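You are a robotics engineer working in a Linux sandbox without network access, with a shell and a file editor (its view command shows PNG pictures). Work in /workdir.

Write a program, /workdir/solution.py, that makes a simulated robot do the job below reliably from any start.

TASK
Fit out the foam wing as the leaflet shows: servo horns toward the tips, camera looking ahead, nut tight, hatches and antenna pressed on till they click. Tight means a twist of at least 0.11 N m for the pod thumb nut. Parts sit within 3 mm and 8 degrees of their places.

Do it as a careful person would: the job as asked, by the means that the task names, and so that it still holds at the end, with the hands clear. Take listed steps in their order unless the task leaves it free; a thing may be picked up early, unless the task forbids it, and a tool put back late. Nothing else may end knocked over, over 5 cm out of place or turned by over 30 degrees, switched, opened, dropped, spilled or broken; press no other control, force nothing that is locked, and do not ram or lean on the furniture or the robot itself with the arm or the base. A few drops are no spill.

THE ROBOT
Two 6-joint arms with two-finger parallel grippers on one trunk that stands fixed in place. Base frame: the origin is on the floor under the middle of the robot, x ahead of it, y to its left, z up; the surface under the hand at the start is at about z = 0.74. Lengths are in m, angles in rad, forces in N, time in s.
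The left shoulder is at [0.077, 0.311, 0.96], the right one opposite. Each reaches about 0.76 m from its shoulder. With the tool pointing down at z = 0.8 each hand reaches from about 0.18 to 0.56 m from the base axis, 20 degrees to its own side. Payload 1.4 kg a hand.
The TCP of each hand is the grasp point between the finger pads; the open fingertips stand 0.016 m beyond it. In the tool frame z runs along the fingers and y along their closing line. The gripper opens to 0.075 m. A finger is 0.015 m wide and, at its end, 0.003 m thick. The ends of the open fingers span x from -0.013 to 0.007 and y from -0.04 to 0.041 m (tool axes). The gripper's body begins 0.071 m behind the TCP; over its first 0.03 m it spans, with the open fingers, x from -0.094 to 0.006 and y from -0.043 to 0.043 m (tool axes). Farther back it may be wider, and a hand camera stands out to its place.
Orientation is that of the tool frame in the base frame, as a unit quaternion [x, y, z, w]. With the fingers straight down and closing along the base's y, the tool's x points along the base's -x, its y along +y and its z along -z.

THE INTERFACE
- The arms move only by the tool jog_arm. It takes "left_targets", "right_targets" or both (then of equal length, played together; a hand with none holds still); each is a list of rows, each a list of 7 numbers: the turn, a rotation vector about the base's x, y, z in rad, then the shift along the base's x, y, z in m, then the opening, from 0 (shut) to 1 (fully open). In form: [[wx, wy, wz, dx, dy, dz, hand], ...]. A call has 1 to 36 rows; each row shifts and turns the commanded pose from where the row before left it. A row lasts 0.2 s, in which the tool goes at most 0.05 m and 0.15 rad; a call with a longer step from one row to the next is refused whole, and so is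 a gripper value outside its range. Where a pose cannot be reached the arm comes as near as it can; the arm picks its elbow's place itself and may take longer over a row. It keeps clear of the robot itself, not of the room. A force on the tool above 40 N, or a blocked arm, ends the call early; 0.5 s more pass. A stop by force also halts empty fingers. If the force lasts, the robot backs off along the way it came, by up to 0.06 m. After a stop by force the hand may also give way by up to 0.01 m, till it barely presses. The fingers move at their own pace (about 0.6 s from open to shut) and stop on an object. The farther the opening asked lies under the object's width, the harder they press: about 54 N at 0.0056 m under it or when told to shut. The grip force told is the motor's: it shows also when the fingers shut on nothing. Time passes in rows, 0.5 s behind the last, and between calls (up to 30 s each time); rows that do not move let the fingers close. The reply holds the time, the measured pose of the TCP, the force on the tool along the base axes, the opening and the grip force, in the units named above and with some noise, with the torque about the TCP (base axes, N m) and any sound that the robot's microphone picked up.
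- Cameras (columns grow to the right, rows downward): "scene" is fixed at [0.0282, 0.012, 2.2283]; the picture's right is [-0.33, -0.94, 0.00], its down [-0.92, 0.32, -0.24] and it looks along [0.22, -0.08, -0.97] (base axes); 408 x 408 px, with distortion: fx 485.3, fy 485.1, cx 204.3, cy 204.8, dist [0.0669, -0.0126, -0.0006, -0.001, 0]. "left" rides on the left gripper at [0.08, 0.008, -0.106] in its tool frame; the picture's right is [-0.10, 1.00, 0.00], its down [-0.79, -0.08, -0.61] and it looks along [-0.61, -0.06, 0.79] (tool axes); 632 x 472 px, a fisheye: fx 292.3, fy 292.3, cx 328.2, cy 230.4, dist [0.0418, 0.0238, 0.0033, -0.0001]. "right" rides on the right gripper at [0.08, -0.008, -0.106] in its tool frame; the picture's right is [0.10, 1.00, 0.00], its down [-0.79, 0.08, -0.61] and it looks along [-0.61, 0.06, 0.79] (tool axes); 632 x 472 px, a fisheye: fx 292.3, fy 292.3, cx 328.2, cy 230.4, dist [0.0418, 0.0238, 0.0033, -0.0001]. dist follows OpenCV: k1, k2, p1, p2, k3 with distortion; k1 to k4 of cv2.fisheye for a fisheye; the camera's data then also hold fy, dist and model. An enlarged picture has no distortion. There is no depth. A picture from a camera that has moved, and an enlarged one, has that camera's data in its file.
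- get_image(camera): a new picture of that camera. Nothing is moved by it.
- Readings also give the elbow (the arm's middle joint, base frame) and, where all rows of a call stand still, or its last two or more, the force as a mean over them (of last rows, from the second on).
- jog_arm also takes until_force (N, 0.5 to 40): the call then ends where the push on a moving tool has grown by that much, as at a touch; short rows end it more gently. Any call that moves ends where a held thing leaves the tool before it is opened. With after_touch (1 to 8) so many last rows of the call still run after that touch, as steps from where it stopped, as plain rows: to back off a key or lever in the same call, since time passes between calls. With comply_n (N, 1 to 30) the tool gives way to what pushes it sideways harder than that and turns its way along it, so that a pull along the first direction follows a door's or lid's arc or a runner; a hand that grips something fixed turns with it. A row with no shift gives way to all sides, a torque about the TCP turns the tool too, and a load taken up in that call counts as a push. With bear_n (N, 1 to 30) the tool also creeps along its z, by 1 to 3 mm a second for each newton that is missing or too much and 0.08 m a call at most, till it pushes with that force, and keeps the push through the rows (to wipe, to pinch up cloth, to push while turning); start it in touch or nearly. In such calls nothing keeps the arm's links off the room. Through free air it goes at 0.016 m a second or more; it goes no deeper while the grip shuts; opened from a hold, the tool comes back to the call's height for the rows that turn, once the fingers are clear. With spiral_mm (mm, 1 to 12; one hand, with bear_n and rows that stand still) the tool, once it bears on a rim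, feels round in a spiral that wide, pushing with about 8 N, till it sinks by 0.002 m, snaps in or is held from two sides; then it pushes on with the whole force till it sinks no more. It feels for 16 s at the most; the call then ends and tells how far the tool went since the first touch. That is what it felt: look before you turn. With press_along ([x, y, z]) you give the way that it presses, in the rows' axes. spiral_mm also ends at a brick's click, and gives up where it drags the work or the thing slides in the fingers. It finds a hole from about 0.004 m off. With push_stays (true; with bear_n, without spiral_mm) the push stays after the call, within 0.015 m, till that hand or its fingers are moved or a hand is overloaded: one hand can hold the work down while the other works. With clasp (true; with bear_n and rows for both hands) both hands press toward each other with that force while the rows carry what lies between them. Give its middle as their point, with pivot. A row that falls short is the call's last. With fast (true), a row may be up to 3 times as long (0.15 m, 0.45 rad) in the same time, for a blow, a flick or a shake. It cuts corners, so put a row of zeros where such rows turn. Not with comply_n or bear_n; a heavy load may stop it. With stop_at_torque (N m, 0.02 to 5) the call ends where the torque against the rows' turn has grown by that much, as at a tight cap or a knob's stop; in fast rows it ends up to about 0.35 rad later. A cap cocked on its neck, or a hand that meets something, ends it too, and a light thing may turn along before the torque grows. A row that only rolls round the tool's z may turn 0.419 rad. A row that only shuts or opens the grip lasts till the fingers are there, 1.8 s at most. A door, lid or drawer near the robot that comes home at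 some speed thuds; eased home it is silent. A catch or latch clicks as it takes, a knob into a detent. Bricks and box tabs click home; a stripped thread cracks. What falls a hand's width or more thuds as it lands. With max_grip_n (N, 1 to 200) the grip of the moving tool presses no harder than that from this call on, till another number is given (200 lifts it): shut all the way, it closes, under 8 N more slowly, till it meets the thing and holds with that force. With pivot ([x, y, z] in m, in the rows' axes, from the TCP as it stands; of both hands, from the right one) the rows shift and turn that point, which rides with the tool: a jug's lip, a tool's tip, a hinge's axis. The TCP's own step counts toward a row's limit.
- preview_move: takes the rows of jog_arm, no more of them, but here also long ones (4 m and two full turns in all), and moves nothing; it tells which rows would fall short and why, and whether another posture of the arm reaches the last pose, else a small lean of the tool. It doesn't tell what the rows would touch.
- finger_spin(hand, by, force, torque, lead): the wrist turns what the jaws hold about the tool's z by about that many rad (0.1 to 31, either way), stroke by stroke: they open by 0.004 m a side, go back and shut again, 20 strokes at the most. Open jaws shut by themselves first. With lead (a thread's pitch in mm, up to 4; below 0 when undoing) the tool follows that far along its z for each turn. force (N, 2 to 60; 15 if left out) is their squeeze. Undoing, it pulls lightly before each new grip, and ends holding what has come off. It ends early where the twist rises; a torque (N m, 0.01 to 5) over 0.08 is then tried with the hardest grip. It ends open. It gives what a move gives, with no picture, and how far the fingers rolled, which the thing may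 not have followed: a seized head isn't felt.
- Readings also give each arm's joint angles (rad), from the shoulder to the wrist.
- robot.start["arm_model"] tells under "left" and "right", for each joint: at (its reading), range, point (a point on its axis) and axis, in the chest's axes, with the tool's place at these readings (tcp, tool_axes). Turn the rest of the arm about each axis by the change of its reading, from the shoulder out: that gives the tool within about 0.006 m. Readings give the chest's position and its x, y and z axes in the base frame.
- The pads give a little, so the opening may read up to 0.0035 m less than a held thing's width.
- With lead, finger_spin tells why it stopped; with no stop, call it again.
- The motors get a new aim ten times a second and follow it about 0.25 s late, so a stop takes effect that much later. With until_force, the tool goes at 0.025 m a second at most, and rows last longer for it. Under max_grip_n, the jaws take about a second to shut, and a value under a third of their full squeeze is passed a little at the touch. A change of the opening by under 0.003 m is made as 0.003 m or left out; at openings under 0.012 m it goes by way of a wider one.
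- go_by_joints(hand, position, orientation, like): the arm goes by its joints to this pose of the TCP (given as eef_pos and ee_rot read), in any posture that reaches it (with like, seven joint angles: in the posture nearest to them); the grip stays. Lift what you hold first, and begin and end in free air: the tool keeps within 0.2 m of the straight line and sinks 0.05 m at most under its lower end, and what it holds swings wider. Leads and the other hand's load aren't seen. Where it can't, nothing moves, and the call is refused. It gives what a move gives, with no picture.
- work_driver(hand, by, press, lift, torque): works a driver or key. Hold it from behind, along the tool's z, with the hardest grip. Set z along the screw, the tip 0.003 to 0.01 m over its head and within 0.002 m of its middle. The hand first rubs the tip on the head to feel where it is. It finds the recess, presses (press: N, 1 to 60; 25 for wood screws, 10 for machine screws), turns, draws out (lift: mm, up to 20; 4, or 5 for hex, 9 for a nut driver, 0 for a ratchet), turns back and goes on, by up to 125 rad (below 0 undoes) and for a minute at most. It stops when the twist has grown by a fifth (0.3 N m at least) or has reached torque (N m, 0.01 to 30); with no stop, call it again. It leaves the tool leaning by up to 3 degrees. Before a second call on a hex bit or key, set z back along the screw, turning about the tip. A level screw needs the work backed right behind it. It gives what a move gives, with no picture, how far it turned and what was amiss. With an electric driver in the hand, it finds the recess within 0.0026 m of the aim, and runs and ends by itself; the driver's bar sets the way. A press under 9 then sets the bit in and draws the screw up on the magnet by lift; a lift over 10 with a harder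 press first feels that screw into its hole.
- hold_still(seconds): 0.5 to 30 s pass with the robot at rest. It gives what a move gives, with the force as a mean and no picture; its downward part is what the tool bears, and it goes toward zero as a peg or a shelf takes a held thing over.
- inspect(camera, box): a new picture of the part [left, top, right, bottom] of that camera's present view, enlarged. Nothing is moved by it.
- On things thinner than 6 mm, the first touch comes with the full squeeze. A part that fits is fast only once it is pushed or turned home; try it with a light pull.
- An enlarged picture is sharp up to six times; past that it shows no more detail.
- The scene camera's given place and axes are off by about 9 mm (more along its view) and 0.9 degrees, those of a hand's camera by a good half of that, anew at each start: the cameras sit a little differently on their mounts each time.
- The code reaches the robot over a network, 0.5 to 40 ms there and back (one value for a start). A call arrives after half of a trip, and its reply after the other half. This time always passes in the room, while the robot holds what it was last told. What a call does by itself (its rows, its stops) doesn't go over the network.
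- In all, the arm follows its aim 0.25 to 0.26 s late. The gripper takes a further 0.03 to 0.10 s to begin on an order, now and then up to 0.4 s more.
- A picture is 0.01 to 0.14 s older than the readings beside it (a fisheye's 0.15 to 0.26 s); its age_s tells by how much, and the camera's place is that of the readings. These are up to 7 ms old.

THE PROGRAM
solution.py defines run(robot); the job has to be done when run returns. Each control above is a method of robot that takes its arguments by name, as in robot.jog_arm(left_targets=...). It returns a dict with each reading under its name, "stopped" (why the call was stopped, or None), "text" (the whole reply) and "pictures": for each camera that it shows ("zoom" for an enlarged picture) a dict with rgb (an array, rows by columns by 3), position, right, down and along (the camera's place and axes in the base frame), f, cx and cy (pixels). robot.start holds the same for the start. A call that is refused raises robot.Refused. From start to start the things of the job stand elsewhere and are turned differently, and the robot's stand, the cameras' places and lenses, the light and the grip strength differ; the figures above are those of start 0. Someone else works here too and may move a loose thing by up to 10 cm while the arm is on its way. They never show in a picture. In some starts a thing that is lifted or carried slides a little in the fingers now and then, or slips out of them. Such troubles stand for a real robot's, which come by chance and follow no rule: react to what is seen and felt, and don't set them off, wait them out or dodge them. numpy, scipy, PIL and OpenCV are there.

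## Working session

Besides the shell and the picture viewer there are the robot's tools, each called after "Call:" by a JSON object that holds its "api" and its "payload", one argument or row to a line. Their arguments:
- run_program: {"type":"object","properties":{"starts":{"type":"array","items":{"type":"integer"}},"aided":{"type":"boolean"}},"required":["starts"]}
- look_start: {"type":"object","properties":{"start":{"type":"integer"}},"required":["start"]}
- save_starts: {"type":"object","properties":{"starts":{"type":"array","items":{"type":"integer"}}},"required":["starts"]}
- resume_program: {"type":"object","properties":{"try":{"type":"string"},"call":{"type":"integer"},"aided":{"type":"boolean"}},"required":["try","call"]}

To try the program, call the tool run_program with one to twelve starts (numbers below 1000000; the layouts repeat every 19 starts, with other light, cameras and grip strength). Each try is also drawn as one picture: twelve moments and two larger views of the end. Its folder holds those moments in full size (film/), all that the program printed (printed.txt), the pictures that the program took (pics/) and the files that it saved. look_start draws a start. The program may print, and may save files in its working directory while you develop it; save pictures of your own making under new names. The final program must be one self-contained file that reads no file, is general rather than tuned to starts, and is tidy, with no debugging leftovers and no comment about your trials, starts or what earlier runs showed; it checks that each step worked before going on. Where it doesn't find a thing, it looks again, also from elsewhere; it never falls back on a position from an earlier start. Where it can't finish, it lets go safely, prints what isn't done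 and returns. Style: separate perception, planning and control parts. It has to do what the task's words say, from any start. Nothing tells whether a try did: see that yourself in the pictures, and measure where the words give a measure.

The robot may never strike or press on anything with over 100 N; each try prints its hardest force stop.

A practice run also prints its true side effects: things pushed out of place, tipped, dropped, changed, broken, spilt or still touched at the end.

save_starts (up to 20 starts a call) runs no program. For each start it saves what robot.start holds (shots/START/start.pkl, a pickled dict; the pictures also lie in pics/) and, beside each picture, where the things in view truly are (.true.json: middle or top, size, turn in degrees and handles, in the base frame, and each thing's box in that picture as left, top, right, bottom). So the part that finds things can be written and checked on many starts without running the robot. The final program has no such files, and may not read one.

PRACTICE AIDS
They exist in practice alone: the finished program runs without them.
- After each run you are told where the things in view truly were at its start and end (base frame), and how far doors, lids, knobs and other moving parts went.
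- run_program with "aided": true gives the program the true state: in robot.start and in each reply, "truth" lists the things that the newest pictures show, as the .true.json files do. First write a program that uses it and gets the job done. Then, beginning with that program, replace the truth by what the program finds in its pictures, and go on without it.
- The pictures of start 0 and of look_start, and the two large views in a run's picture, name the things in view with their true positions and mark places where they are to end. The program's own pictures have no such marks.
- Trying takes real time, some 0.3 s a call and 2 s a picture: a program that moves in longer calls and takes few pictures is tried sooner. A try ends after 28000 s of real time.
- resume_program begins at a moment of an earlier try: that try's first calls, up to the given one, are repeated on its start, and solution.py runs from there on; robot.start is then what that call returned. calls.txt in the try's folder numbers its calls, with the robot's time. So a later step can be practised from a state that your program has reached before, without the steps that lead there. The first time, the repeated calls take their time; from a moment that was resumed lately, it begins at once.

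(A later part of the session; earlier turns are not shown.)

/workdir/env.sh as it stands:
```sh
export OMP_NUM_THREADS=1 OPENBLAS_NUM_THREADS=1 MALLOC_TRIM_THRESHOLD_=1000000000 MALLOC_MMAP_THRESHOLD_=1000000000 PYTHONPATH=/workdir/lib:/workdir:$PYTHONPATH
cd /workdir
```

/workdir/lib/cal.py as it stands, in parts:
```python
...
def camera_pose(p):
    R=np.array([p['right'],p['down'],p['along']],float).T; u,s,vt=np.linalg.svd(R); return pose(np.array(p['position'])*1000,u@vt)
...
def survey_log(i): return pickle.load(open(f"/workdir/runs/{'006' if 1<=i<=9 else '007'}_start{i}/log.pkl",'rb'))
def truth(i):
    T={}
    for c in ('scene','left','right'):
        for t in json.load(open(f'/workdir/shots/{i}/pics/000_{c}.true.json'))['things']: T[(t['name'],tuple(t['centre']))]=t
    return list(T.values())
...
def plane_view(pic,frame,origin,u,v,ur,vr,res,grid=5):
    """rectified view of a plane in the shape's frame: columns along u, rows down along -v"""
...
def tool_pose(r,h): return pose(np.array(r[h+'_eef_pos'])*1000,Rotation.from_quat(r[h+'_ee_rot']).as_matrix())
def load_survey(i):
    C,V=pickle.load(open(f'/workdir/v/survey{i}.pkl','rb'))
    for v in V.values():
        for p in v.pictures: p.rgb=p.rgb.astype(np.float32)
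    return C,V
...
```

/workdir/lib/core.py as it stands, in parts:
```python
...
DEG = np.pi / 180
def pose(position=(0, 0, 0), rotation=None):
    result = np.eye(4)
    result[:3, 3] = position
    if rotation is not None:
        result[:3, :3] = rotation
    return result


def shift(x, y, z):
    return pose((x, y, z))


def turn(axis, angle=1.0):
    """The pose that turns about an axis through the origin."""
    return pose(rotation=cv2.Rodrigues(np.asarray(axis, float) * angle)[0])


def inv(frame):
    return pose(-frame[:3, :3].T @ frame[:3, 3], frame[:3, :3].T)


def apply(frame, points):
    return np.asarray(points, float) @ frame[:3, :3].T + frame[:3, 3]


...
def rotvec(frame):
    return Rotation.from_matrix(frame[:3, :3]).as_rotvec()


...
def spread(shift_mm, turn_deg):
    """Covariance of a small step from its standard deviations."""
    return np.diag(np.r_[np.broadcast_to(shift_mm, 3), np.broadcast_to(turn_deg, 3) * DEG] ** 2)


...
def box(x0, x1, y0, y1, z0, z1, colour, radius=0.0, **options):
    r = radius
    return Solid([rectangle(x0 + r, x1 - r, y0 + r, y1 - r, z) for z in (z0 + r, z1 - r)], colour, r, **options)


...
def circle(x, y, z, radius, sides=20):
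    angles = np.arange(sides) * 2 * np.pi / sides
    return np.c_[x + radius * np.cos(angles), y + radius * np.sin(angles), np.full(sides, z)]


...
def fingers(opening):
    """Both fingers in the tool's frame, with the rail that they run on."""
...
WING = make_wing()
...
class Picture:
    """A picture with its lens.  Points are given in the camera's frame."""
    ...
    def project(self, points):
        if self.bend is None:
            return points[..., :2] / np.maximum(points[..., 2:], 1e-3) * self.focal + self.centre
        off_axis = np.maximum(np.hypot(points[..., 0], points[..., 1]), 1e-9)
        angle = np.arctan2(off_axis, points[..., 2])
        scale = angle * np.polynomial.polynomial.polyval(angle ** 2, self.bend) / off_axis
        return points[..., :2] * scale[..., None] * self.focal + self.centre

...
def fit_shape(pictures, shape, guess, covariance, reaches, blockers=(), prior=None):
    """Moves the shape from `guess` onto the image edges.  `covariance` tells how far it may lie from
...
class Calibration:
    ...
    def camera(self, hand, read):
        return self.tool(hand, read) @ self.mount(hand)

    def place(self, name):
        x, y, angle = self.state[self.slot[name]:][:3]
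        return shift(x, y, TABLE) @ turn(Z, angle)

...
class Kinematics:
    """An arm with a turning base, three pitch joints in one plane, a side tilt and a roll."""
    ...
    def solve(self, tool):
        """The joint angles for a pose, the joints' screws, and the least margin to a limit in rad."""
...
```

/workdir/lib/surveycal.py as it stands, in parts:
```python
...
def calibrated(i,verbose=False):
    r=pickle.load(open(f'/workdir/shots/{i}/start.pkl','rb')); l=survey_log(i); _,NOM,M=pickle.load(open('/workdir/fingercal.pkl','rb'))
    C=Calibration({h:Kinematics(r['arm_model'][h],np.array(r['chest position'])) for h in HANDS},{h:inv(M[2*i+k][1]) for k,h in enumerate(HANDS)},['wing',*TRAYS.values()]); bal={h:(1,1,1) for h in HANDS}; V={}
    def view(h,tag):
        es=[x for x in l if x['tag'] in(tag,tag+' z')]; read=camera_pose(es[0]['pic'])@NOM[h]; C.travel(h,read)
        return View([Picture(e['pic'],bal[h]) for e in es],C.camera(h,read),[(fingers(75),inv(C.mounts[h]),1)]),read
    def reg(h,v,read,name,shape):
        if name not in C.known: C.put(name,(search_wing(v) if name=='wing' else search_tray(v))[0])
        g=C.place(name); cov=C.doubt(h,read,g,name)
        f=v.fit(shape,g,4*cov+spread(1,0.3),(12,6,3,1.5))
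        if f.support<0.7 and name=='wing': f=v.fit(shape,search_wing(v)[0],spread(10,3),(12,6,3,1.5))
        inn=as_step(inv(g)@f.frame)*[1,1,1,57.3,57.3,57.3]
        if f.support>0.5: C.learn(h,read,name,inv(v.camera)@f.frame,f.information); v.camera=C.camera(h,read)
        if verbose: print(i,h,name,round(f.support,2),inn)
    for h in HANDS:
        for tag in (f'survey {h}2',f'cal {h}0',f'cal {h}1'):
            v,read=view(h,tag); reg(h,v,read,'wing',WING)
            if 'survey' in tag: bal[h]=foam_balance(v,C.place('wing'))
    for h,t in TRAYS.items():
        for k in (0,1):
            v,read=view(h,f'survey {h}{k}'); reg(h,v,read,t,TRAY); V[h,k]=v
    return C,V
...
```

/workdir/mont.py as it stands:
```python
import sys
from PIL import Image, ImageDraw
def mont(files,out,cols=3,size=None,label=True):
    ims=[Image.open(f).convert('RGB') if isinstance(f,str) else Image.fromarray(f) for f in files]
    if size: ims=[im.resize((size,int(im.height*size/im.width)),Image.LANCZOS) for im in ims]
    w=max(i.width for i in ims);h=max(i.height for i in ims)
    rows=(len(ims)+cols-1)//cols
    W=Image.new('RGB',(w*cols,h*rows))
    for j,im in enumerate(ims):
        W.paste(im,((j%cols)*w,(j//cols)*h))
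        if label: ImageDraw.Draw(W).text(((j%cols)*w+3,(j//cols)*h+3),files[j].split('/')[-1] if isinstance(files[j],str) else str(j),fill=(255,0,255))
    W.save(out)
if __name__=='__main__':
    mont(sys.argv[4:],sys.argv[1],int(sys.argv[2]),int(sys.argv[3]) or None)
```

```bash
cd /workdir; source env.sh; cat > t3.py <<'E'
from cal import *
L=pickle.load(open(sys.argv[1],'rb')); cmd=np.zeros(6); a0=L[2][2]
for n,(tag,rows,a,t,f,q) in enumerate(L):
    if n>2: cmd+=rows.sum(0)
    d=np.r_[a[:3,3]-a0[:3,3],rotvec(a@inv(a0))/DEG]
    print(f'{tag:6s}',np.r_[cmd[:3],cmd[5]/DEG].round(1),d.round(1),np.array(f))
E
python3 t3.py runs/009_start0/log.pkl
```

```text
to     [0. 0. 0. 0.] [ 0.1 -0.2 -0.2  0.   0.   0. ] [-1.3 -0.8  0.2]
zero   [0. 0. 0. 0.] [0.  0.  0.  0.  0.  0.1] [-1.5 -0.5 -1.1]
zero   [0. 0. 0. 0.] [0. 0. 0. 0. 0. 0.] [-0.5 -0.2 -0.1]
step0  [0.5 0.  0.  0. ] [ 0.6 -0.3  0.2  0.  -0.1  0.1] [ 0.3 -0.2  0.5]
step0  [1. 0. 0. 0.] [ 1.3 -0.6 -0.7  0.  -0.1  0.1] [-0.5  0.2  0.2]
step0  [1.5 0.  0.  0. ] [ 2.6  0.4 -0.5  0.  -0.2  0.1] [-0.7  0.3 -0.4]
step0  [2. 0. 0. 0.] [ 2.9 -0.1 -0.4  0.  -0.2  0.1] [-0.7  0.1 -0.2]
step0  [2.5 0.  0.  0. ] [ 2.9 -0.1 -0.4  0.  -0.2  0.1] [ 0.3  0.1 -0.1]
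step0  [3. 0. 0. 0.] [ 3.3  0.2 -0.5  0.  -0.2  0.1] [-0.4  0.2  0. ]
step0  [3.5 0.  0.  0. ] [ 4.1  0.  -1.4  0.  -0.2  0.1] [-0.3 -0.9  1. ]
step0  [3. 0. 0. 0.] [ 4.   0.2 -1.4  0.  -0.2  0.1] [ 0.2 -0.7 -1.2]
step0  [2.5 0.  0.  0. ] [ 4.1  0.  -1.5  0.  -0.2  0.1] [ 0.4 -0.1 -0.7]
step0  [2. 0. 0. 0.] [ 3.1 -0.2 -2.4  0.   0.   0.1] [ 0.9  0.2 -0.2]
step0  [1.5 0.  0.  0. ] [ 3.1 -0.2 -2.5  0.   0.   0.1] [ 0.9  0.6 -0.5]
step0  [1. 0. 0. 0.] [ 1.5 -1.6 -3.1 -0.1  0.2  0.1] [-1.  -0.4  0. ]
step0  [0.5 0.  0.  0. ] [ 1.2 -1.2 -2.9 -0.1  0.2  0.1] [-0.2 -0.3 -0.1]
step0  [0. 0. 0. 0.] [ 0.5 -1.3 -2.8 -0.1  0.2  0.1] [ 0.3  0.8 -0.5]
step0  [-0.5  0.   0.   0. ] [ 0.4 -1.3 -2.8 -0.2  0.2  0.1] [-0.2  1.2 -0.3]
step0  [-1.  0.  0.  0.] [-0.5 -0.7 -4.1 -0.1  0.2  0.2] [ 1.   0.  -0.2]
step0  [-1.5  0.   0.   0. ] [-0.8 -1.4 -3.5 -0.1  0.2  0.1] [0.5 1.6 0.1]
step0  [-1.  0.  0.  0.] [-0.9 -1.4 -3.7 -0.1  0.2  0.2] [-0.1 -0.3 -0.2]
step0  [-0.5  0.   0.   0. ] [-0.9 -1.5 -3.7 -0.1  0.3  0.1] [-0.2  0.6  0.5]
step0  [0. 0. 0. 0.] [-0.7 -0.8 -3.2 -0.   0.2  0.2] [ 0.3 -0.2  0.2]
step1  [0.  0.5 0.  0. ] [ 0.8 -0.5 -2.3  0.   0.   0.2] [-0.5  0.1  0.2]
step1  [0. 1. 0. 0.] [ 0.9 -0.5 -2.3  0.   0.   0.2] [ 0.2 -0.9  0.6]
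step1  [0.  1.5 0.  0. ] [ 1.5  0.5 -1.5  0.  -0.1  0.1] [ 0.1 -0.3 -0.2]
step1  [0. 2. 0. 0.] [ 1.5  0.5 -1.4  0.  -0.1  0.1] [-0.8  0.6  1. ]
step1  [0.  2.5 0.  0. ] [ 1.5  0.5 -1.4  0.  -0.1  0.1] [ 0.  -0.3  0.9]
step1  [0. 3. 0. 0.] [ 1.6  1.4 -1.5  0.1 -0.2  0.1] [-1.3 -0.4  0.5]
step1  [0.  3.5 0.  0. ] [ 1.6  1.5 -1.5  0.1 -0.2  0.1] [-0.9 -0.6  0. ]
step1  [0. 3. 0. 0.] [ 1.6  1.5 -1.5  0.1 -0.2  0.1] [ 0.4 -0.7  0.7]
step1  [0.  2.5 0.  0. ] [ 1.6  1.5 -1.5  0.1 -0.2  0.1] [-0.4 -0.1  0. ]
step1  [0. 2. 0. 0.] [ 1.7  1.1 -1.6  0.1 -0.2  0. ] [-0.2  0.1 -0.7]
step1  [0.  1.5 0.  0. ] [ 1.8  0.6 -1.4  0.1 -0.2  0. ] [ 0.9 -0.5 -0.4]
step1  [0. 1. 0. 0.] [ 1.6  0.9 -1.4  0.1 -0.2  0.1] [-0.2  0.4 -0.2]
step1  [0.  0.5 0.  0. ] [ 0.9 -0.3 -2.2  0.   0.   0.1] [0.5 0.2 0.3]
step1  [0. 0. 0. 0.] [ 0.8 -0.3 -2.1  0.   0.   0.1] [ 0.5 -0.5  0.8]
step1  [ 0.  -0.5  0.   0. ] [ 1.1 -1.1 -2.3  0.   0.   0.1] [ 0.6 -0.2  1.1]
step1  [ 0. -1.  0.  0.] [ 0.5 -1.1 -2.7  0.   0.   0.1] [-0.3 -0.2  0.2]
step1  [ 0.  -1.5  0.   0. ] [ 0.7 -1.6 -2.7  0.   0.   0.1] [ 1.3  0.2 -0.2]
step1  [ 0. -1.  0.  0.] [ 0.7 -1.6 -2.7  0.   0.   0.1] [-0.2  0.8  1.2]
step1  [ 0.  -0.5  0.   0. ] [ 0.5 -1.2 -2.7  0.   0.   0.1] [0.8 0.4 0.9]
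step1  [0. 0. 0. 0.] [ 0.5 -1.3 -2.7  0.   0.   0.1] [-0.1  0.4  0.3]
step2  [0.  0.  0.5 0. ] [ 0.3 -1.2 -2.6 -0.   0.1  0.1] [-0.3  0.1 -0.4]
step2  [0. 0. 1. 0.] [ 0.3 -1.2 -2.6 -0.   0.1  0.1] [ 0.   0.7 -0.9]
step2  [0.  0.  1.5 0. ] [ 0.3 -1.2 -2.6 -0.   0.1  0.1] [-0.1  0.4  0.3]
step2  [0. 0. 2. 0.] [ 0.3 -1.2 -2.6 -0.   0.1  0.1] [-0.3 -0.2  0.4]
step2  [0.  0.  2.5 0. ] [ 0.1 -1.5 -2.2 -0.   0.1  0.1] [-0.3  0.3  0.2]
step2  [0. 0. 3. 0.] [ 0.3 -1.1 -1.2 -0.   0.1  0.1] [-0.1  0.   0. ]
step2  [0.  0.  3.5 0. ] [ 0.1 -1.6 -0.9 -0.1  0.1  0.1] [-0.5  0.1  0.9]
step2  [0. 0. 3. 0.] [ 0.1 -1.4 -1.  -0.1  0.1  0.1] [ 0.6 -0.1  0.2]
step2  [0.  0.  2.5 0. ] [ 0.1 -1.4 -1.  -0.1  0.1  0.1] [-0.1  0.  -0.3]
step2  [0. 0. 2. 0.] [ 0.2 -1.2 -1.1 -0.1  0.1  0.1] [ 0.   0.6 -0.5]
step2  [0.  0.  1.5 0. ] [ 0.2 -1.2 -1.1 -0.1  0.1  0.1] [-1.2 -0.3  0.3]
step2  [0. 0. 1. 0.] [ 0.2 -1.2 -1.1 -0.1  0.1  0.1] [ 0.3 -0.3 -0.4]
step2  [0.  0.  0.5 0. ] [ 0.5 -0.6 -1.3  0.   0.   0.2] [-0.3 -0.3  0. ]
step2  [0. 0. 0. 0.] [ 0.7 -0.4 -1.4  0.   0.   0.2] [-0.7 -0.2 -0.2]
step2  [ 0.   0.  -0.5  0. ] [ 1.1 -0.8 -1.9  0.  -0.1  0.1] [ 0.8 -0.2  0. ]
step2  [ 0.  0. -1.  0.] [ 1.1 -0.8 -1.9  0.  -0.1  0.1] [0.1 0.9 0.8]
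step2  [ 0.   0.  -1.5  0. ] [ 1.1 -0.8 -1.9  0.  -0.1  0.1] [ 0.8 -0.3  0.3]
step2  [ 0.  0. -1.  0.] [ 1.1 -0.8 -1.9  0.  -0.1  0.1] [ 0.8 -0.1 -0.6]
step2  [ 0.   0.  -0.5  0. ] [ 1.1 -0.8 -1.9  0.  -0.1  0.1] [ 0.1  0.7 -0.2]
step2  [0. 0. 0. 0.] [ 1.1 -0.8 -1.8  0.  -0.1  0.1] [-0.1  0.9  0.1]
step5  [0.  0.  0.  0.5] [ 1.1 -0.8 -1.8  0.  -0.1  0.1] [-0.1 -0.1  0.3]
step5  [0. 0. 0. 1.] [ 0.9 -0.8 -1.8  0.  -0.1  0.5] [0.1 0.2 0. ]
step5  [0.  0.  0.  1.5] [ 1.1 -1.5 -1.7  0.  -0.1  1.1] [-0.4 -0.1 -0.2]
step5  [0. 0. 0. 2.] [ 1.  -1.4 -1.7  0.  -0.1  1.5] [ 0.1 -0.1  0.2]
step5  [0.  0.  0.  2.5] [ 1.3 -1.6 -1.5  0.  -0.1  2.1] [-0.9 -0.5  1.1]
step5  [0. 0. 0. 3.] [ 1.1 -1.5 -1.6  0.  -0.1  2.4] [-0.9 -0.4 -0.4]
step5  [0.  0.  0.  3.5] [ 1.9 -2.5 -1.1  0.1 -0.3  2.8] [1.5 0.3 0. ]
step5  [0. 0. 0. 3.] [ 1.6 -1.3 -1.5  0.1 -0.2  2.9] [-1.4  0.6  0.1]
step5  [0.  0.  0.  2.5] [ 1.9 -1.2 -1.4  0.1 -0.3  2.4] [ 0.8 -0.2 -0.1]
step5  [0. 0. 0. 2.] [ 1.9 -1.2 -1.4  0.1 -0.2  1.9] [-0.8 -0.1  0.3]
step5  [0.  0.  0.  1.5] [ 1.5 -0.6 -1.2  0.1 -0.2  1.6] [ 0.3 -0.8  0.1]
step5  [0. 0. 0. 1.] [ 1.7 -0.6 -1.3  0.1 -0.2  0.9] [-0.1 -0.3 -0.1]
step5  [0.  0.  0.  0.5] [ 1.1 -0.3 -1.7  0.  -0.2  0.5] [ 1.2 -0.1 -0.4]
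step5  [0. 0. 0. 0.] [ 0.7 -0.5 -2.1  0.  -0.1  0.1] [0.1 0.8 0.1]
step5  [ 0.   0.   0.  -0.5] [ 0.9 -0.8 -2.1 -0.  -0.1 -0.3] [0.  0.9 0.8]
step5  [ 0.  0.  0. -1.] [ 0.7 -0.6 -1.9 -0.1 -0.  -0.8] [-0.8 -0.2 -0.9]
step5  [ 0.   0.   0.  -1.5] [ 1.  -0.2 -1.8 -0.  -0.1 -1.6] [-0.1  0.9  1.2]
step5  [ 0.  0.  0. -1.] [ 0.5  0.1 -2.  -0.  -0.  -1.1] [0.  0.1 0.2]
step5  [ 0.   0.   0.  -0.5] [ 0.4  0.1 -2.  -0.  -0.  -0.7] [0.7 0.5 0.7]
step5  [0. 0. 0. 0.] [ 0.7 -0.7 -2.1 -0.  -0.  -0.3] [-0.6  0.1  0.6]
away   [10.  0.  0.  0.] [10.4  0.8  0.5  0.1 -0.3 -0.2] [-1.  -0.3  0.4]
back   [0. 0. 0. 0.] [-0.2 -1.4 -4.2 -0.1  0.3 -0.2] [2.2 0.4 0.1]
away   [-10.   0.   0.   0.] [-10.2  -2.2  -3.2  -0.1   0.3  -0.2] [ 1.5  1.  -0.2]
back   [0. 0. 0. 0.] [ 0.2  0.1 -0.5  0.1 -0.5 -0.2] [-0.2 -0.6 -0.1]
away   [ 0. 10.  0.  0.] [ 1.6  6.9 -1.1 -0.  -0.1 -0.3] [-1.  -0.4  0.6]
back   [0. 0. 0. 0.] [-1.   0.2 -4.4 -0.1  0.3 -0.2] [0.6 0.9 0.4]
away   [  0. -10.   0.   0.] [  0.4 -11.2  -4.1  -0.1   0.2  -0.3] [ 0.8  1.  -0.4]
back   [0. 0. 0. 0.] [ 1.5 -1.5 -0.5  0.1 -0.3 -0.3] [-0.7  0.4  0.8]
away   [10.  0.  0.  0.] [10.9  0.2 -1.3  0.1 -0.2 -0.2] [-0.7  0.1  0.3]
back   [0. 0. 0. 0.] [ 0.7 -1.7 -4.9 -0.2  0.5 -0.2] [0.9 0.1 0.3]
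away   [-10.   0.   0.   0.] [-8.5 -0.6 -3.4 -0.2  0.2 -0.2] [ 1.1  0.4 -0.2]
back   [0. 0. 0. 0.] [ 1.4  0.8 -0.2  0.2 -0.5 -0.2] [-0.8 -0.7  0.1]
away   [ 0. 10.  0.  0.] [ 1.4  8.4 -0.7 -0.  -0.1 -0.3] [-1.9 -1.5  0. ]
back   [0. 0. 0. 0.] [-0.2  0.4 -3.9 -0.2  0.3 -0.2] [-0.1  0.9 -0.1]
away   [  0. -10.   0.   0.] [  0.  -10.4  -2.8  -0.2   0.3  -0.3] [ 0.6  0.  -0.9]
back   [0. 0. 0. 0.] [ 1.4 -1.6  0.5  0.1 -0.3 -0.3] [ 0.8 -0.4  0.5]
away   [10.  0.  0.  0.] [10.4  0.1 -0.1  0.  -0.2 -0.2] [-1.7 -0.9 -0.6]
back   [0. 0. 0. 0.] [ 0.2 -1.8 -4.  -0.2  0.5 -0.2] [ 1.3  0.3 -0.1]
away   [-10.   0.   0.   0.] [-9.6 -2.3 -2.8 -0.2  0.2 -0.2] [ 0.9 -0.8 -0.8]
back   [0. 0. 0. 0.] [ 1.  -0.2 -0.1  0.1 -0.3 -0.2] [-1.8 -1.3  0.1]
away   [ 0. 10.  0.  0.] [ 1.5  7.5 -0.7 -0.  -0.1 -0.3] [-1.5 -0.6  0.4]
back   [0. 0. 0. 0.] [ 0.5 -0.2 -3.5 -0.1  0.3 -0.2] [ 0.7  0.2 -1. ]
away   [  0. -10.   0.   0.] [  0.9 -10.8  -3.3  -0.1   0.3  -0.3] [ 0.5  1.5 -0.5]
back   [0. 0. 0. 0.] [ 1.  -2.4 -1.2 -0.  -0.1 -0.3] [-0.9 -0.8  0.2]
to     [-70.  -78.4  -0.8   0.2] [-67.  -80.6  -3.8   0.1  -0.   -0.1] [ 1.5  0.1 -1.1]
to     [-72.  -78.6   1.    0.2] [-69.9 -80.6  -1.6   0.2  -0.1   0.2] [0.9 0.  0.4]
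to     [-71.1 -78.8   0.6  -0.1] [-70.1 -80.9  -2.7   0.5  -0.1  -0. ] [ 0.8  0.6 -1.8]
to     [-70.  -78.7   1.3  -0.2] [-70.1 -80.5  -1.5   0.3   0.1  -0.3] [-0.7 -0.1 -1.2]
to     [-68.9 -79.    0.8  -0. ] [-69.1 -80.7  -1.9   0.2  -0.2  -0.2] [ 0.1 -0.1  0.4]
to     [-68.8 -79.1   0.7   0.1] [-68.4 -81.   -0.5   0.2  -0.1  -0.2] [-1.5 -0.1  0.9]
to     [-69.4 -78.9  -0.8   0.2] [-67.9 -80.6  -0.6   0.2  -0.3  -0.3] [1.5 0.7 0.5]
```

```bash
cd /workdir; source env.sh; cat > t3.py <<'E'
from cal import *
st=int(sys.argv[1].split('start')[1].split('/')[0])
r=pickle.load(open(f'shots/{st%19}/start.pkl','rb')); K=Kinematics(r['arm_model']['right'],np.array(r['chest position']))
L=pickle.load(open(sys.argv[1],'rb')); cmd=tool_pose(r,'right'); Q=[]
for n,(tag,rows,a,t,f,q) in enumerate(L):
    for s in rows: cmd=pose(cmd[:3,3]+s[:3],(turn(s[3:])@cmd)[:3,:3])
    Q.append((K.solve(cmd).angles*1000,np.array(q)[[0,1,3,4,5,6]]*1000,K.solve(a).angles*1000))
Q=np.array(Q); Q-=Q[2,1]
W=1500;H=220; im=np.full((6*H,W,3),255,np.uint8)
for j in range(6):
    k=min(100/np.abs(Q[1:107,0,j]-Q[2,0,j]).max(),100/12) if j<5 else 1.5
    k=6 if j<5 else 1.5
    for c,col,off in ((0,(255,0,0),Q[:107,0,j].mean()-Q[:107,1,j].mean()),(1,(0,0,255),0),(2,(0,160,0),Q[:107,2,j].mean()-Q[:107,1,j].mean())):
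        P=np.c_[np.arange(107)*14,H*j+H/2-k*(Q[:107,c,j]-off)].astype(np.int32); cv2.polylines(im,[P],False,col,1,cv2.LINE_AA)
        for p in P: cv2.circle(im,tuple(map(int,p)),2,col,-1)
    cv2.putText(im,f'joint {j} off {Q[:107,0,j].mean()-Q[:107,1,j].mean():.1f}',(5,H*j+15),0,0.5,(0,0,0)); cv2.line(im,(0,H*j),(W,H*j),(0,0,0))
mont([im],'v/a.png',1)
E
python3 t3.py runs/009_start0/log.pkl
```

```text
/workdir/t3.py:11: RuntimeWarning: divide by zero encountered in scalar divide
  k=min(100/np.abs(Q[1:107,0,j]-Q[2,0,j]).max(),100/12) if j<5 else 1.5
```

View /workdir/v/a.png

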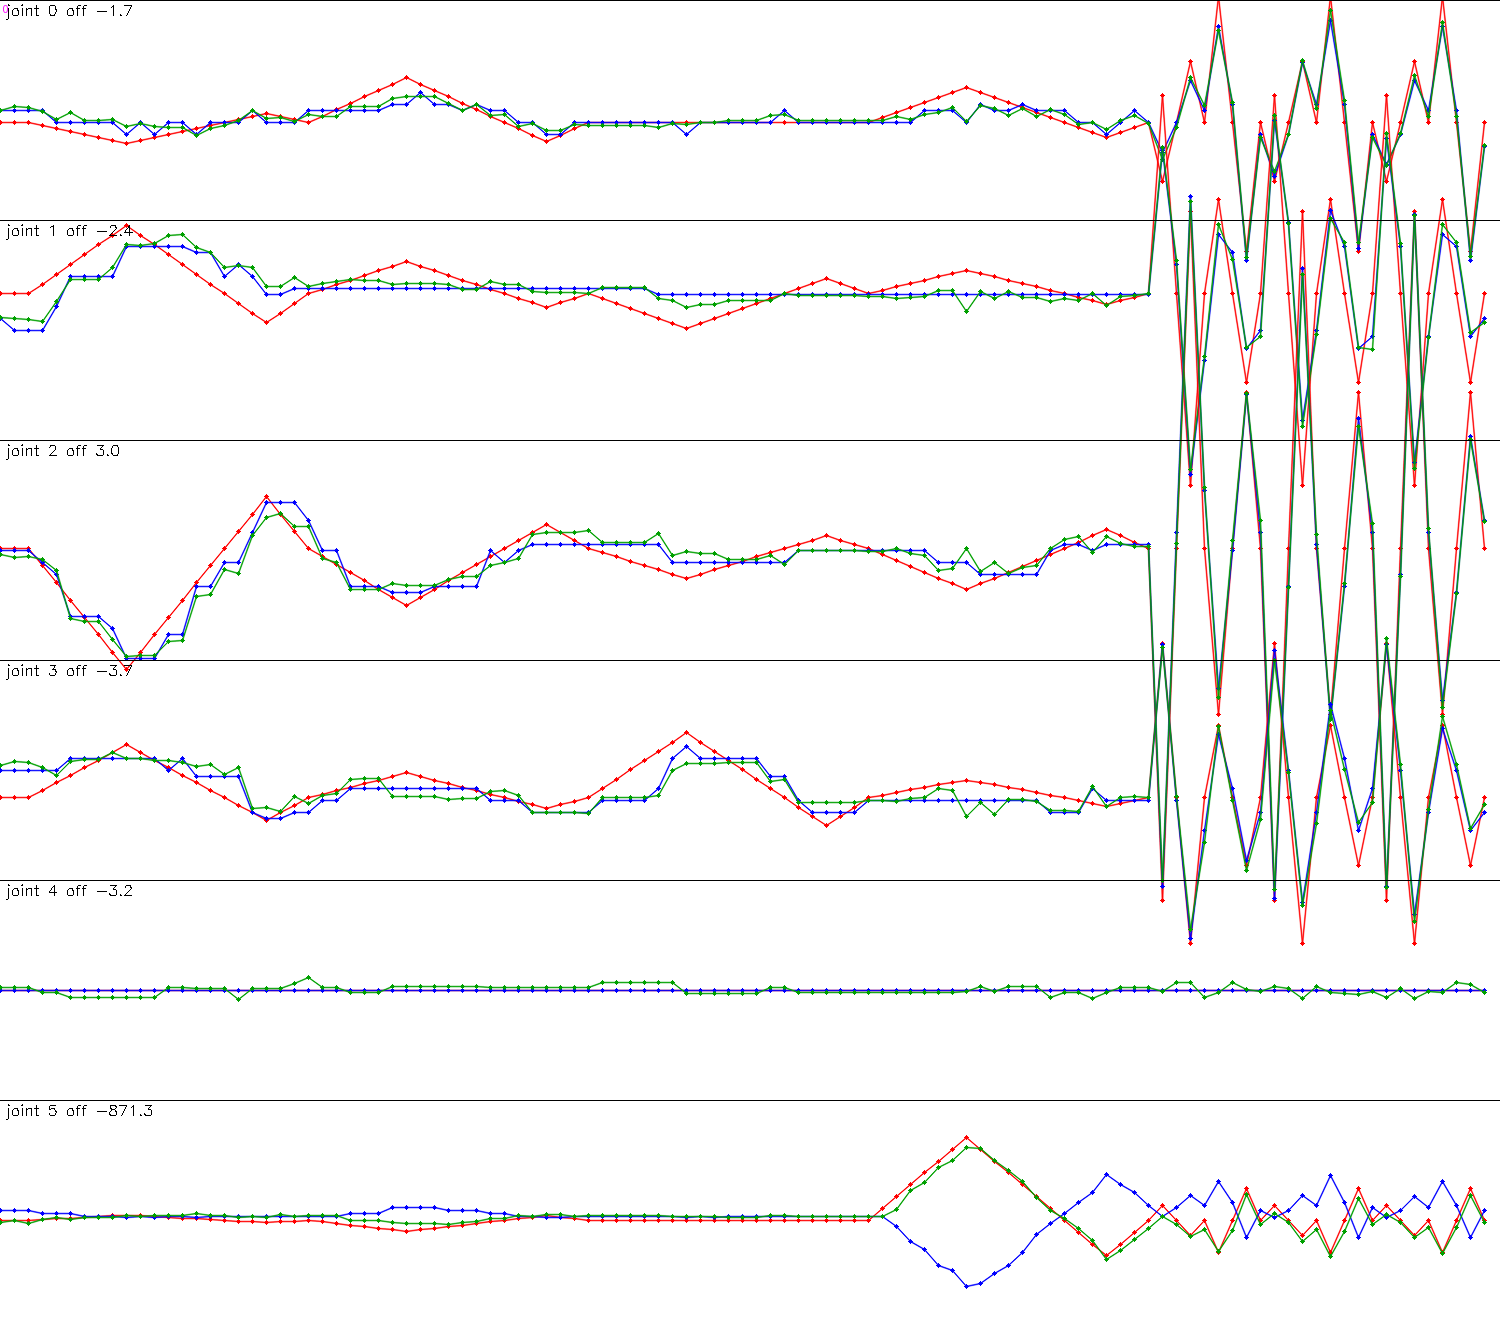

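```bash
cd /workdir; source env.sh
cat > t3.py <<'E'
from cal import *
ims=[]
for i in (0,6,11,14):
    l=survey_log(i)
    ims+=[e['pic']['rgb'] for e in l if e['tag'] in('survey right2','survey left2')]
    ims.append(cv2.resize(cv2.imread(f'shots/{i}/pics/000_scene.png')[...,::-1],(472,472)))
mont(ims,'v/a.png',3)
E
python3 t3.py
```

```text
(no output)
```

View /workdir/v/a.png

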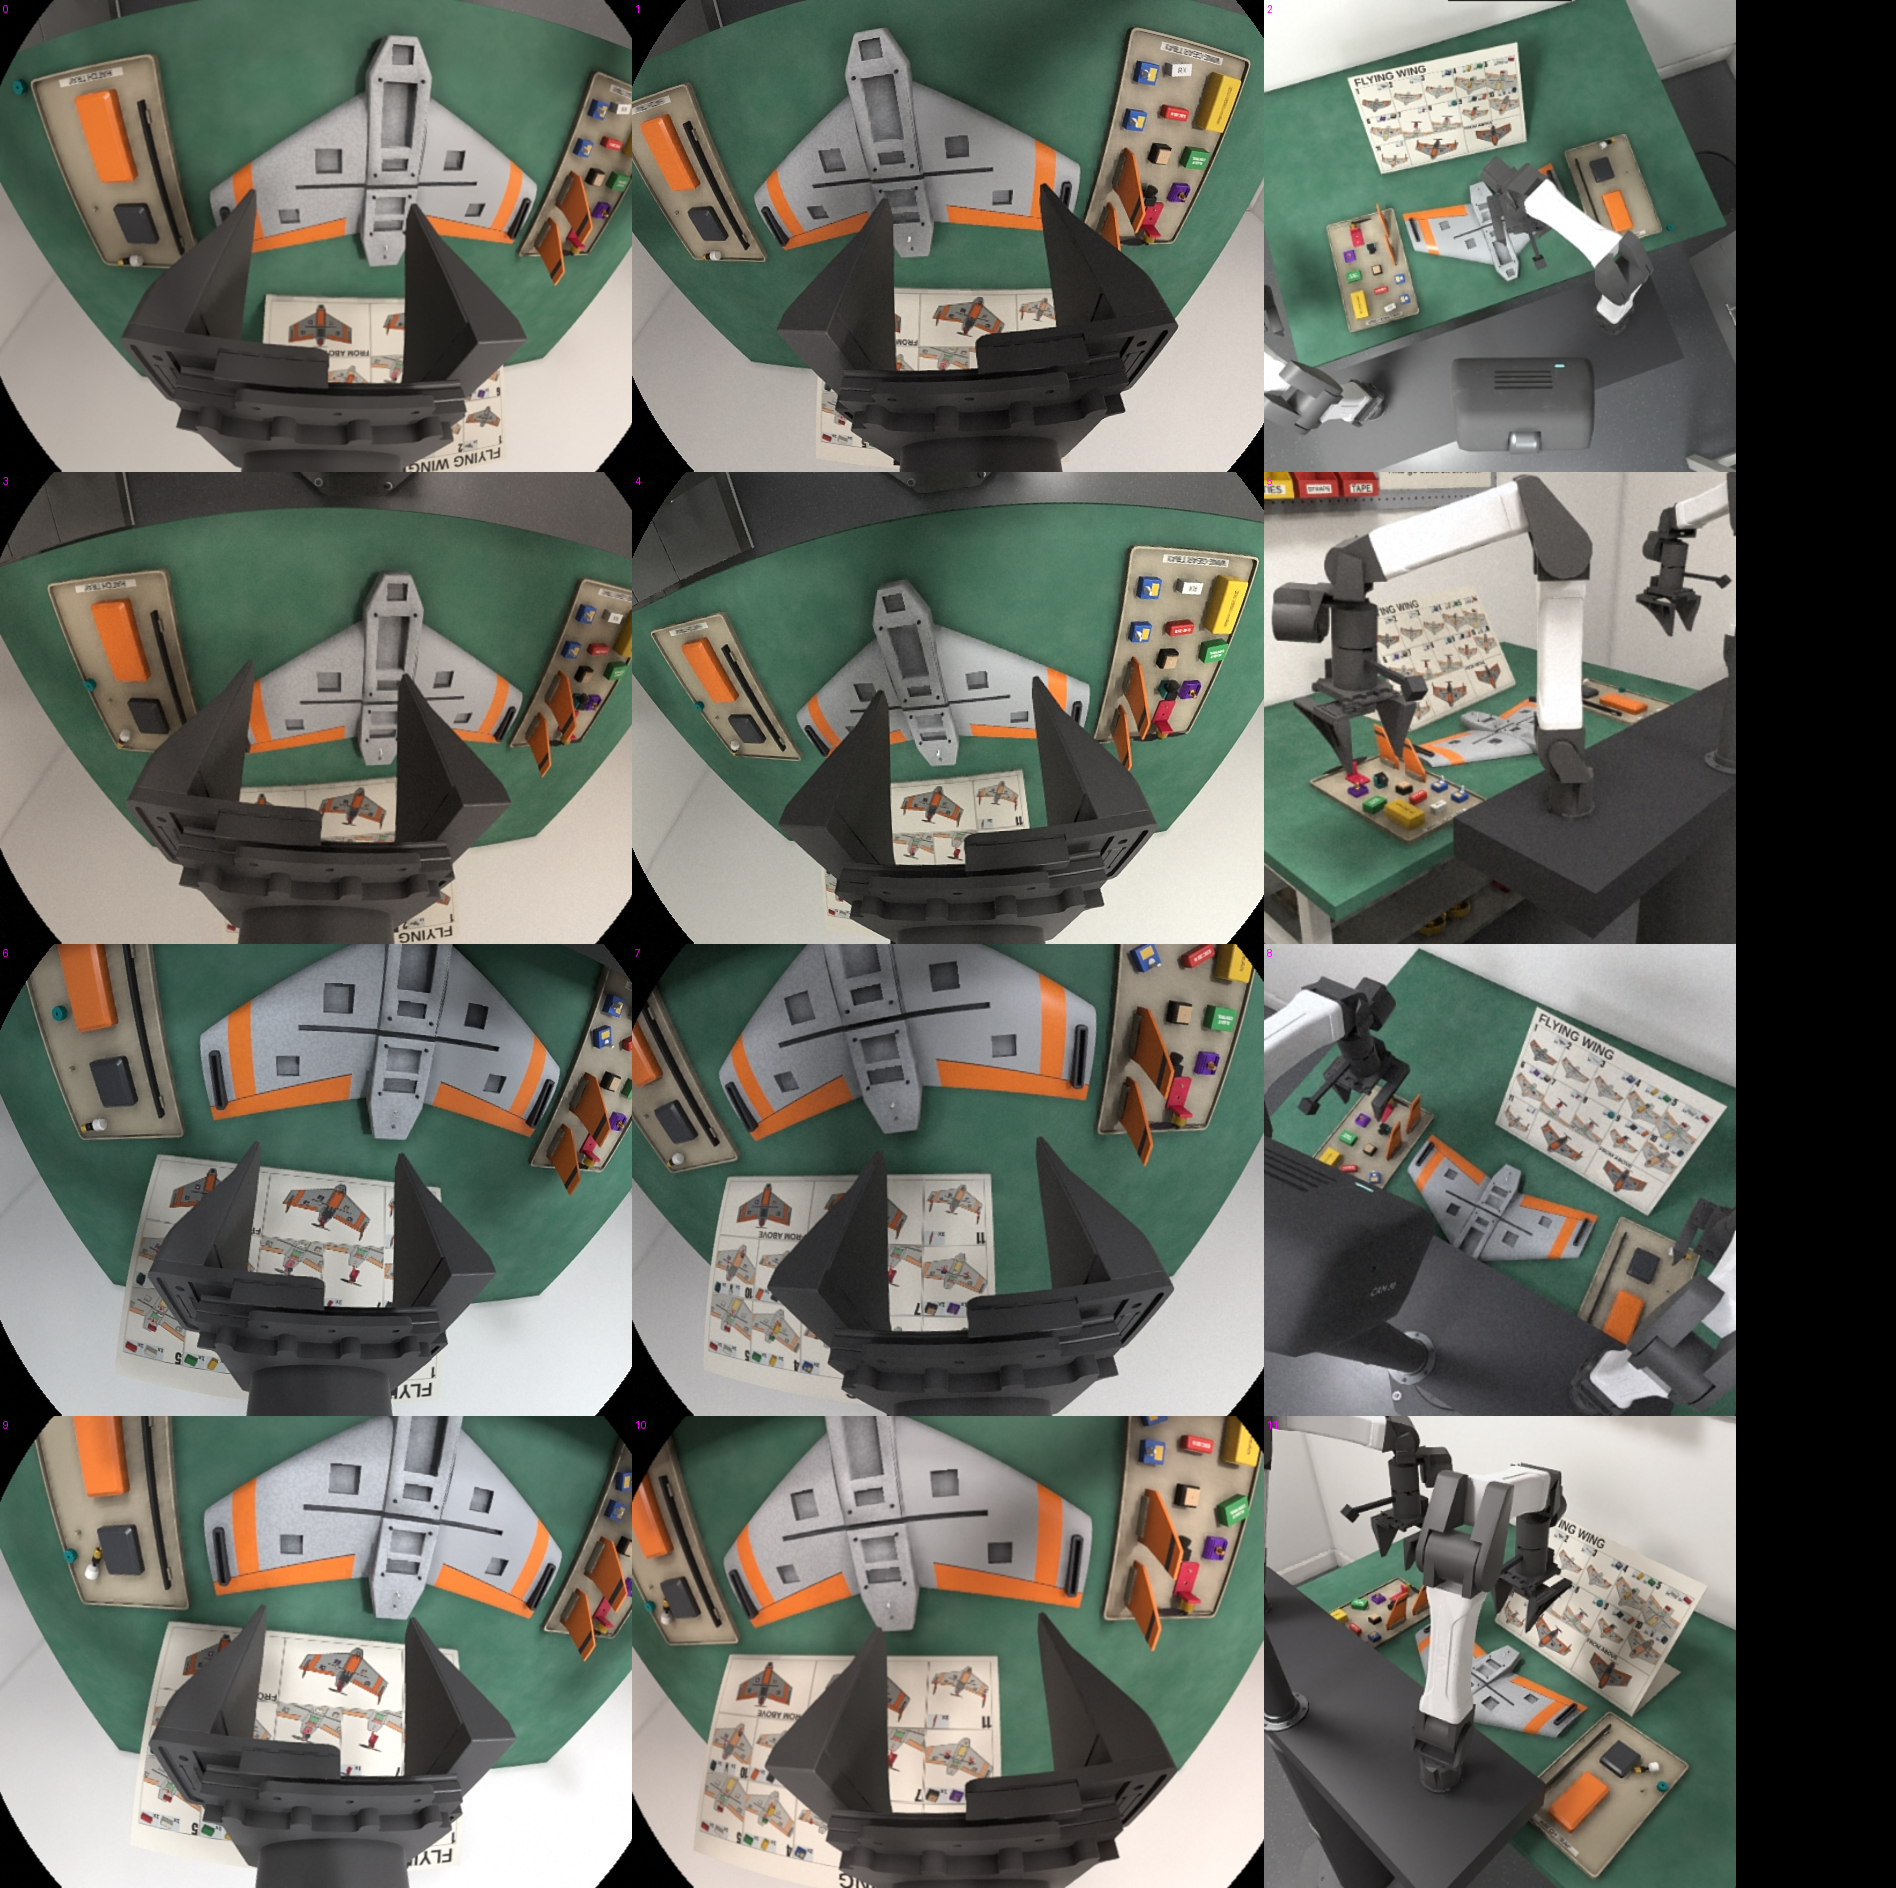

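```bash
cd /workdir; source env.sh; cat > t3.py <<'E'
from cal import *
ims=[]
for i in (0,11,14,6):
    C,V=load_survey(i); l=survey_log(i); _,NOM,M=pickle.load(open('/workdir/fingercal.pkl','rb'))
    for h in ('left',):
        e=[e for e in l if e['tag']==f'survey {h}2'][0]; p=Picture(e['pic']); cam=C.camera(h,camera_pose(e['pic'])@NOM[h])
        f=fit_shape([p],WING,inv(cam)@C.place('wing'),spread(10,2),(12,6,3,1.5),[(fingers(75),inv(C.mounts[h]),1)])
        ims.append(plane_view(p,f.frame,(0,0,0),Y,X,(-350,350),(100,350),0.8,grid=50))
    r=pickle.load(open(f'shots/{i}/start.pkl','rb')); s=r['pictures']['scene']; w=[t for t in truth(i) if t['name']=='foam wing'][0]
    W=shift(*np.array(w['centre'][:2])*1000,740)@turn(Z,(w['yaw']+90)*DEG); p=Picture({**s,'dist':None})
    lean=25*DEG
    ims.append(plane_view(p,inv(camera_pose(s))@W,(190,0,0),-Y,np.array([np.sin(lean),0,np.cos(lean)]),(-350,350),(-50,400),0.8*1.3,grid=50))
mont(ims,'v/a.png',2)
E
python3 t3.py
```

```text
(no output)
```

View /workdir/v/a.png

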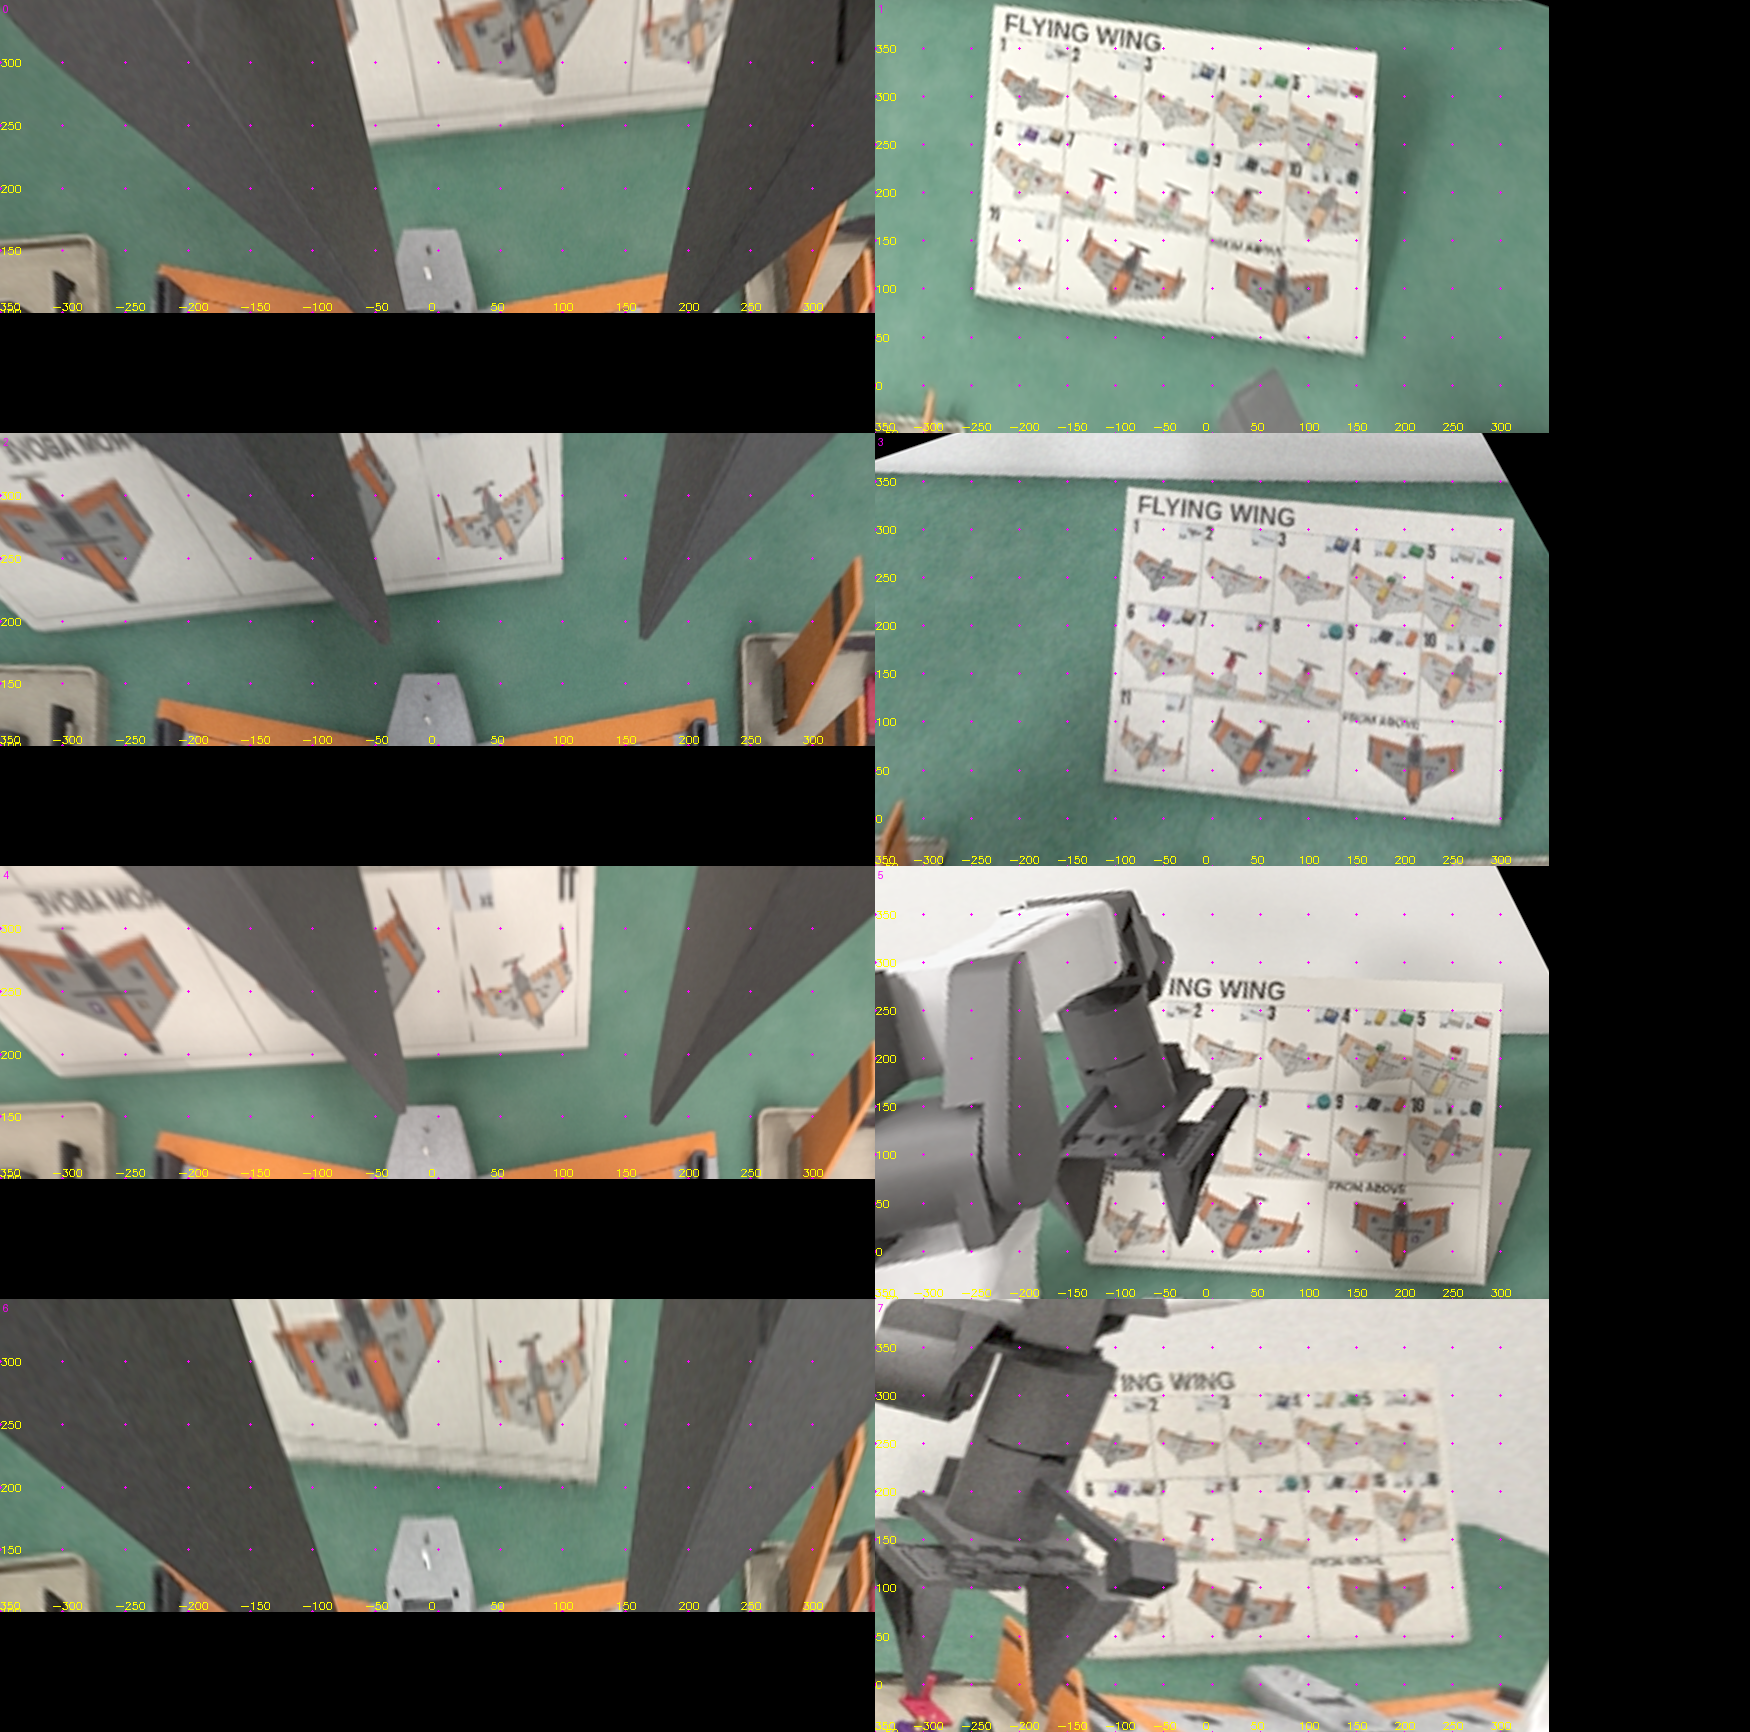

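```bash
cd /workdir; source env.sh; cat > t3.py <<'E'
from cal import *
r=pickle.load(open('shots/0/start.pkl','rb')); print(np.array(r['arm_model']['left']['range']))
ims=[]
for i,h,k in ((0,'left',0),(0,'right',0),(11,'left',0)):
    C,V=load_survey(i); v=V[h,k]; print(v.camera[:3,3])
    ims.append(plane_view(v.pictures[0],inv(v.camera),(0,0,893),-Y,X,(-600,-0) if h=='left' else (0,600),(0,260),0.7,grid=50))
for i in (6,14,0):
    r=pickle.load(open(f'shots/{i}/start.pkl','rb')); s=r['pictures']['scene']; p=Picture({**s,'dist':None}); print(np.array(s['position']))
    im=cv2.resize(s['rgb'],None,fx=2,fy=2,interpolation=cv2.INTER_CUBIC)
    sh=box(-150,150,-450,450,843,893,'black'); u=(p.project(apply(inv(camera_pose(s)),sh.corners))+.5)*2
    for a,b in sh.edges[:,:2]: cv2.line(im,tuple(u[a].astype(int)),tuple(u[b].astype(int)),(255,0,255),1)
    ims.append(im)
mont(ims[:3],'v/b.png',2); mont(ims[3:5],'v/a.png',2)
E
python3 t3.py
```

```text
[[-2.58  3.02]
 [-1.54  2.06]
 [ 0.    0.  ]
 [ 0.03  3.05]
 [-1.54  1.54]
 [ 0.03  3.11]
 [-2.06  2.06]]
[ 206.86  237.66 1073.04]
[ 200.6  -461.76 1069.75]
[ 210.22  395.64 1074.04]
[-0.41  0.95  1.33]
[-0.2  -0.64  1.54]
[0.03 0.01 2.23]
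```

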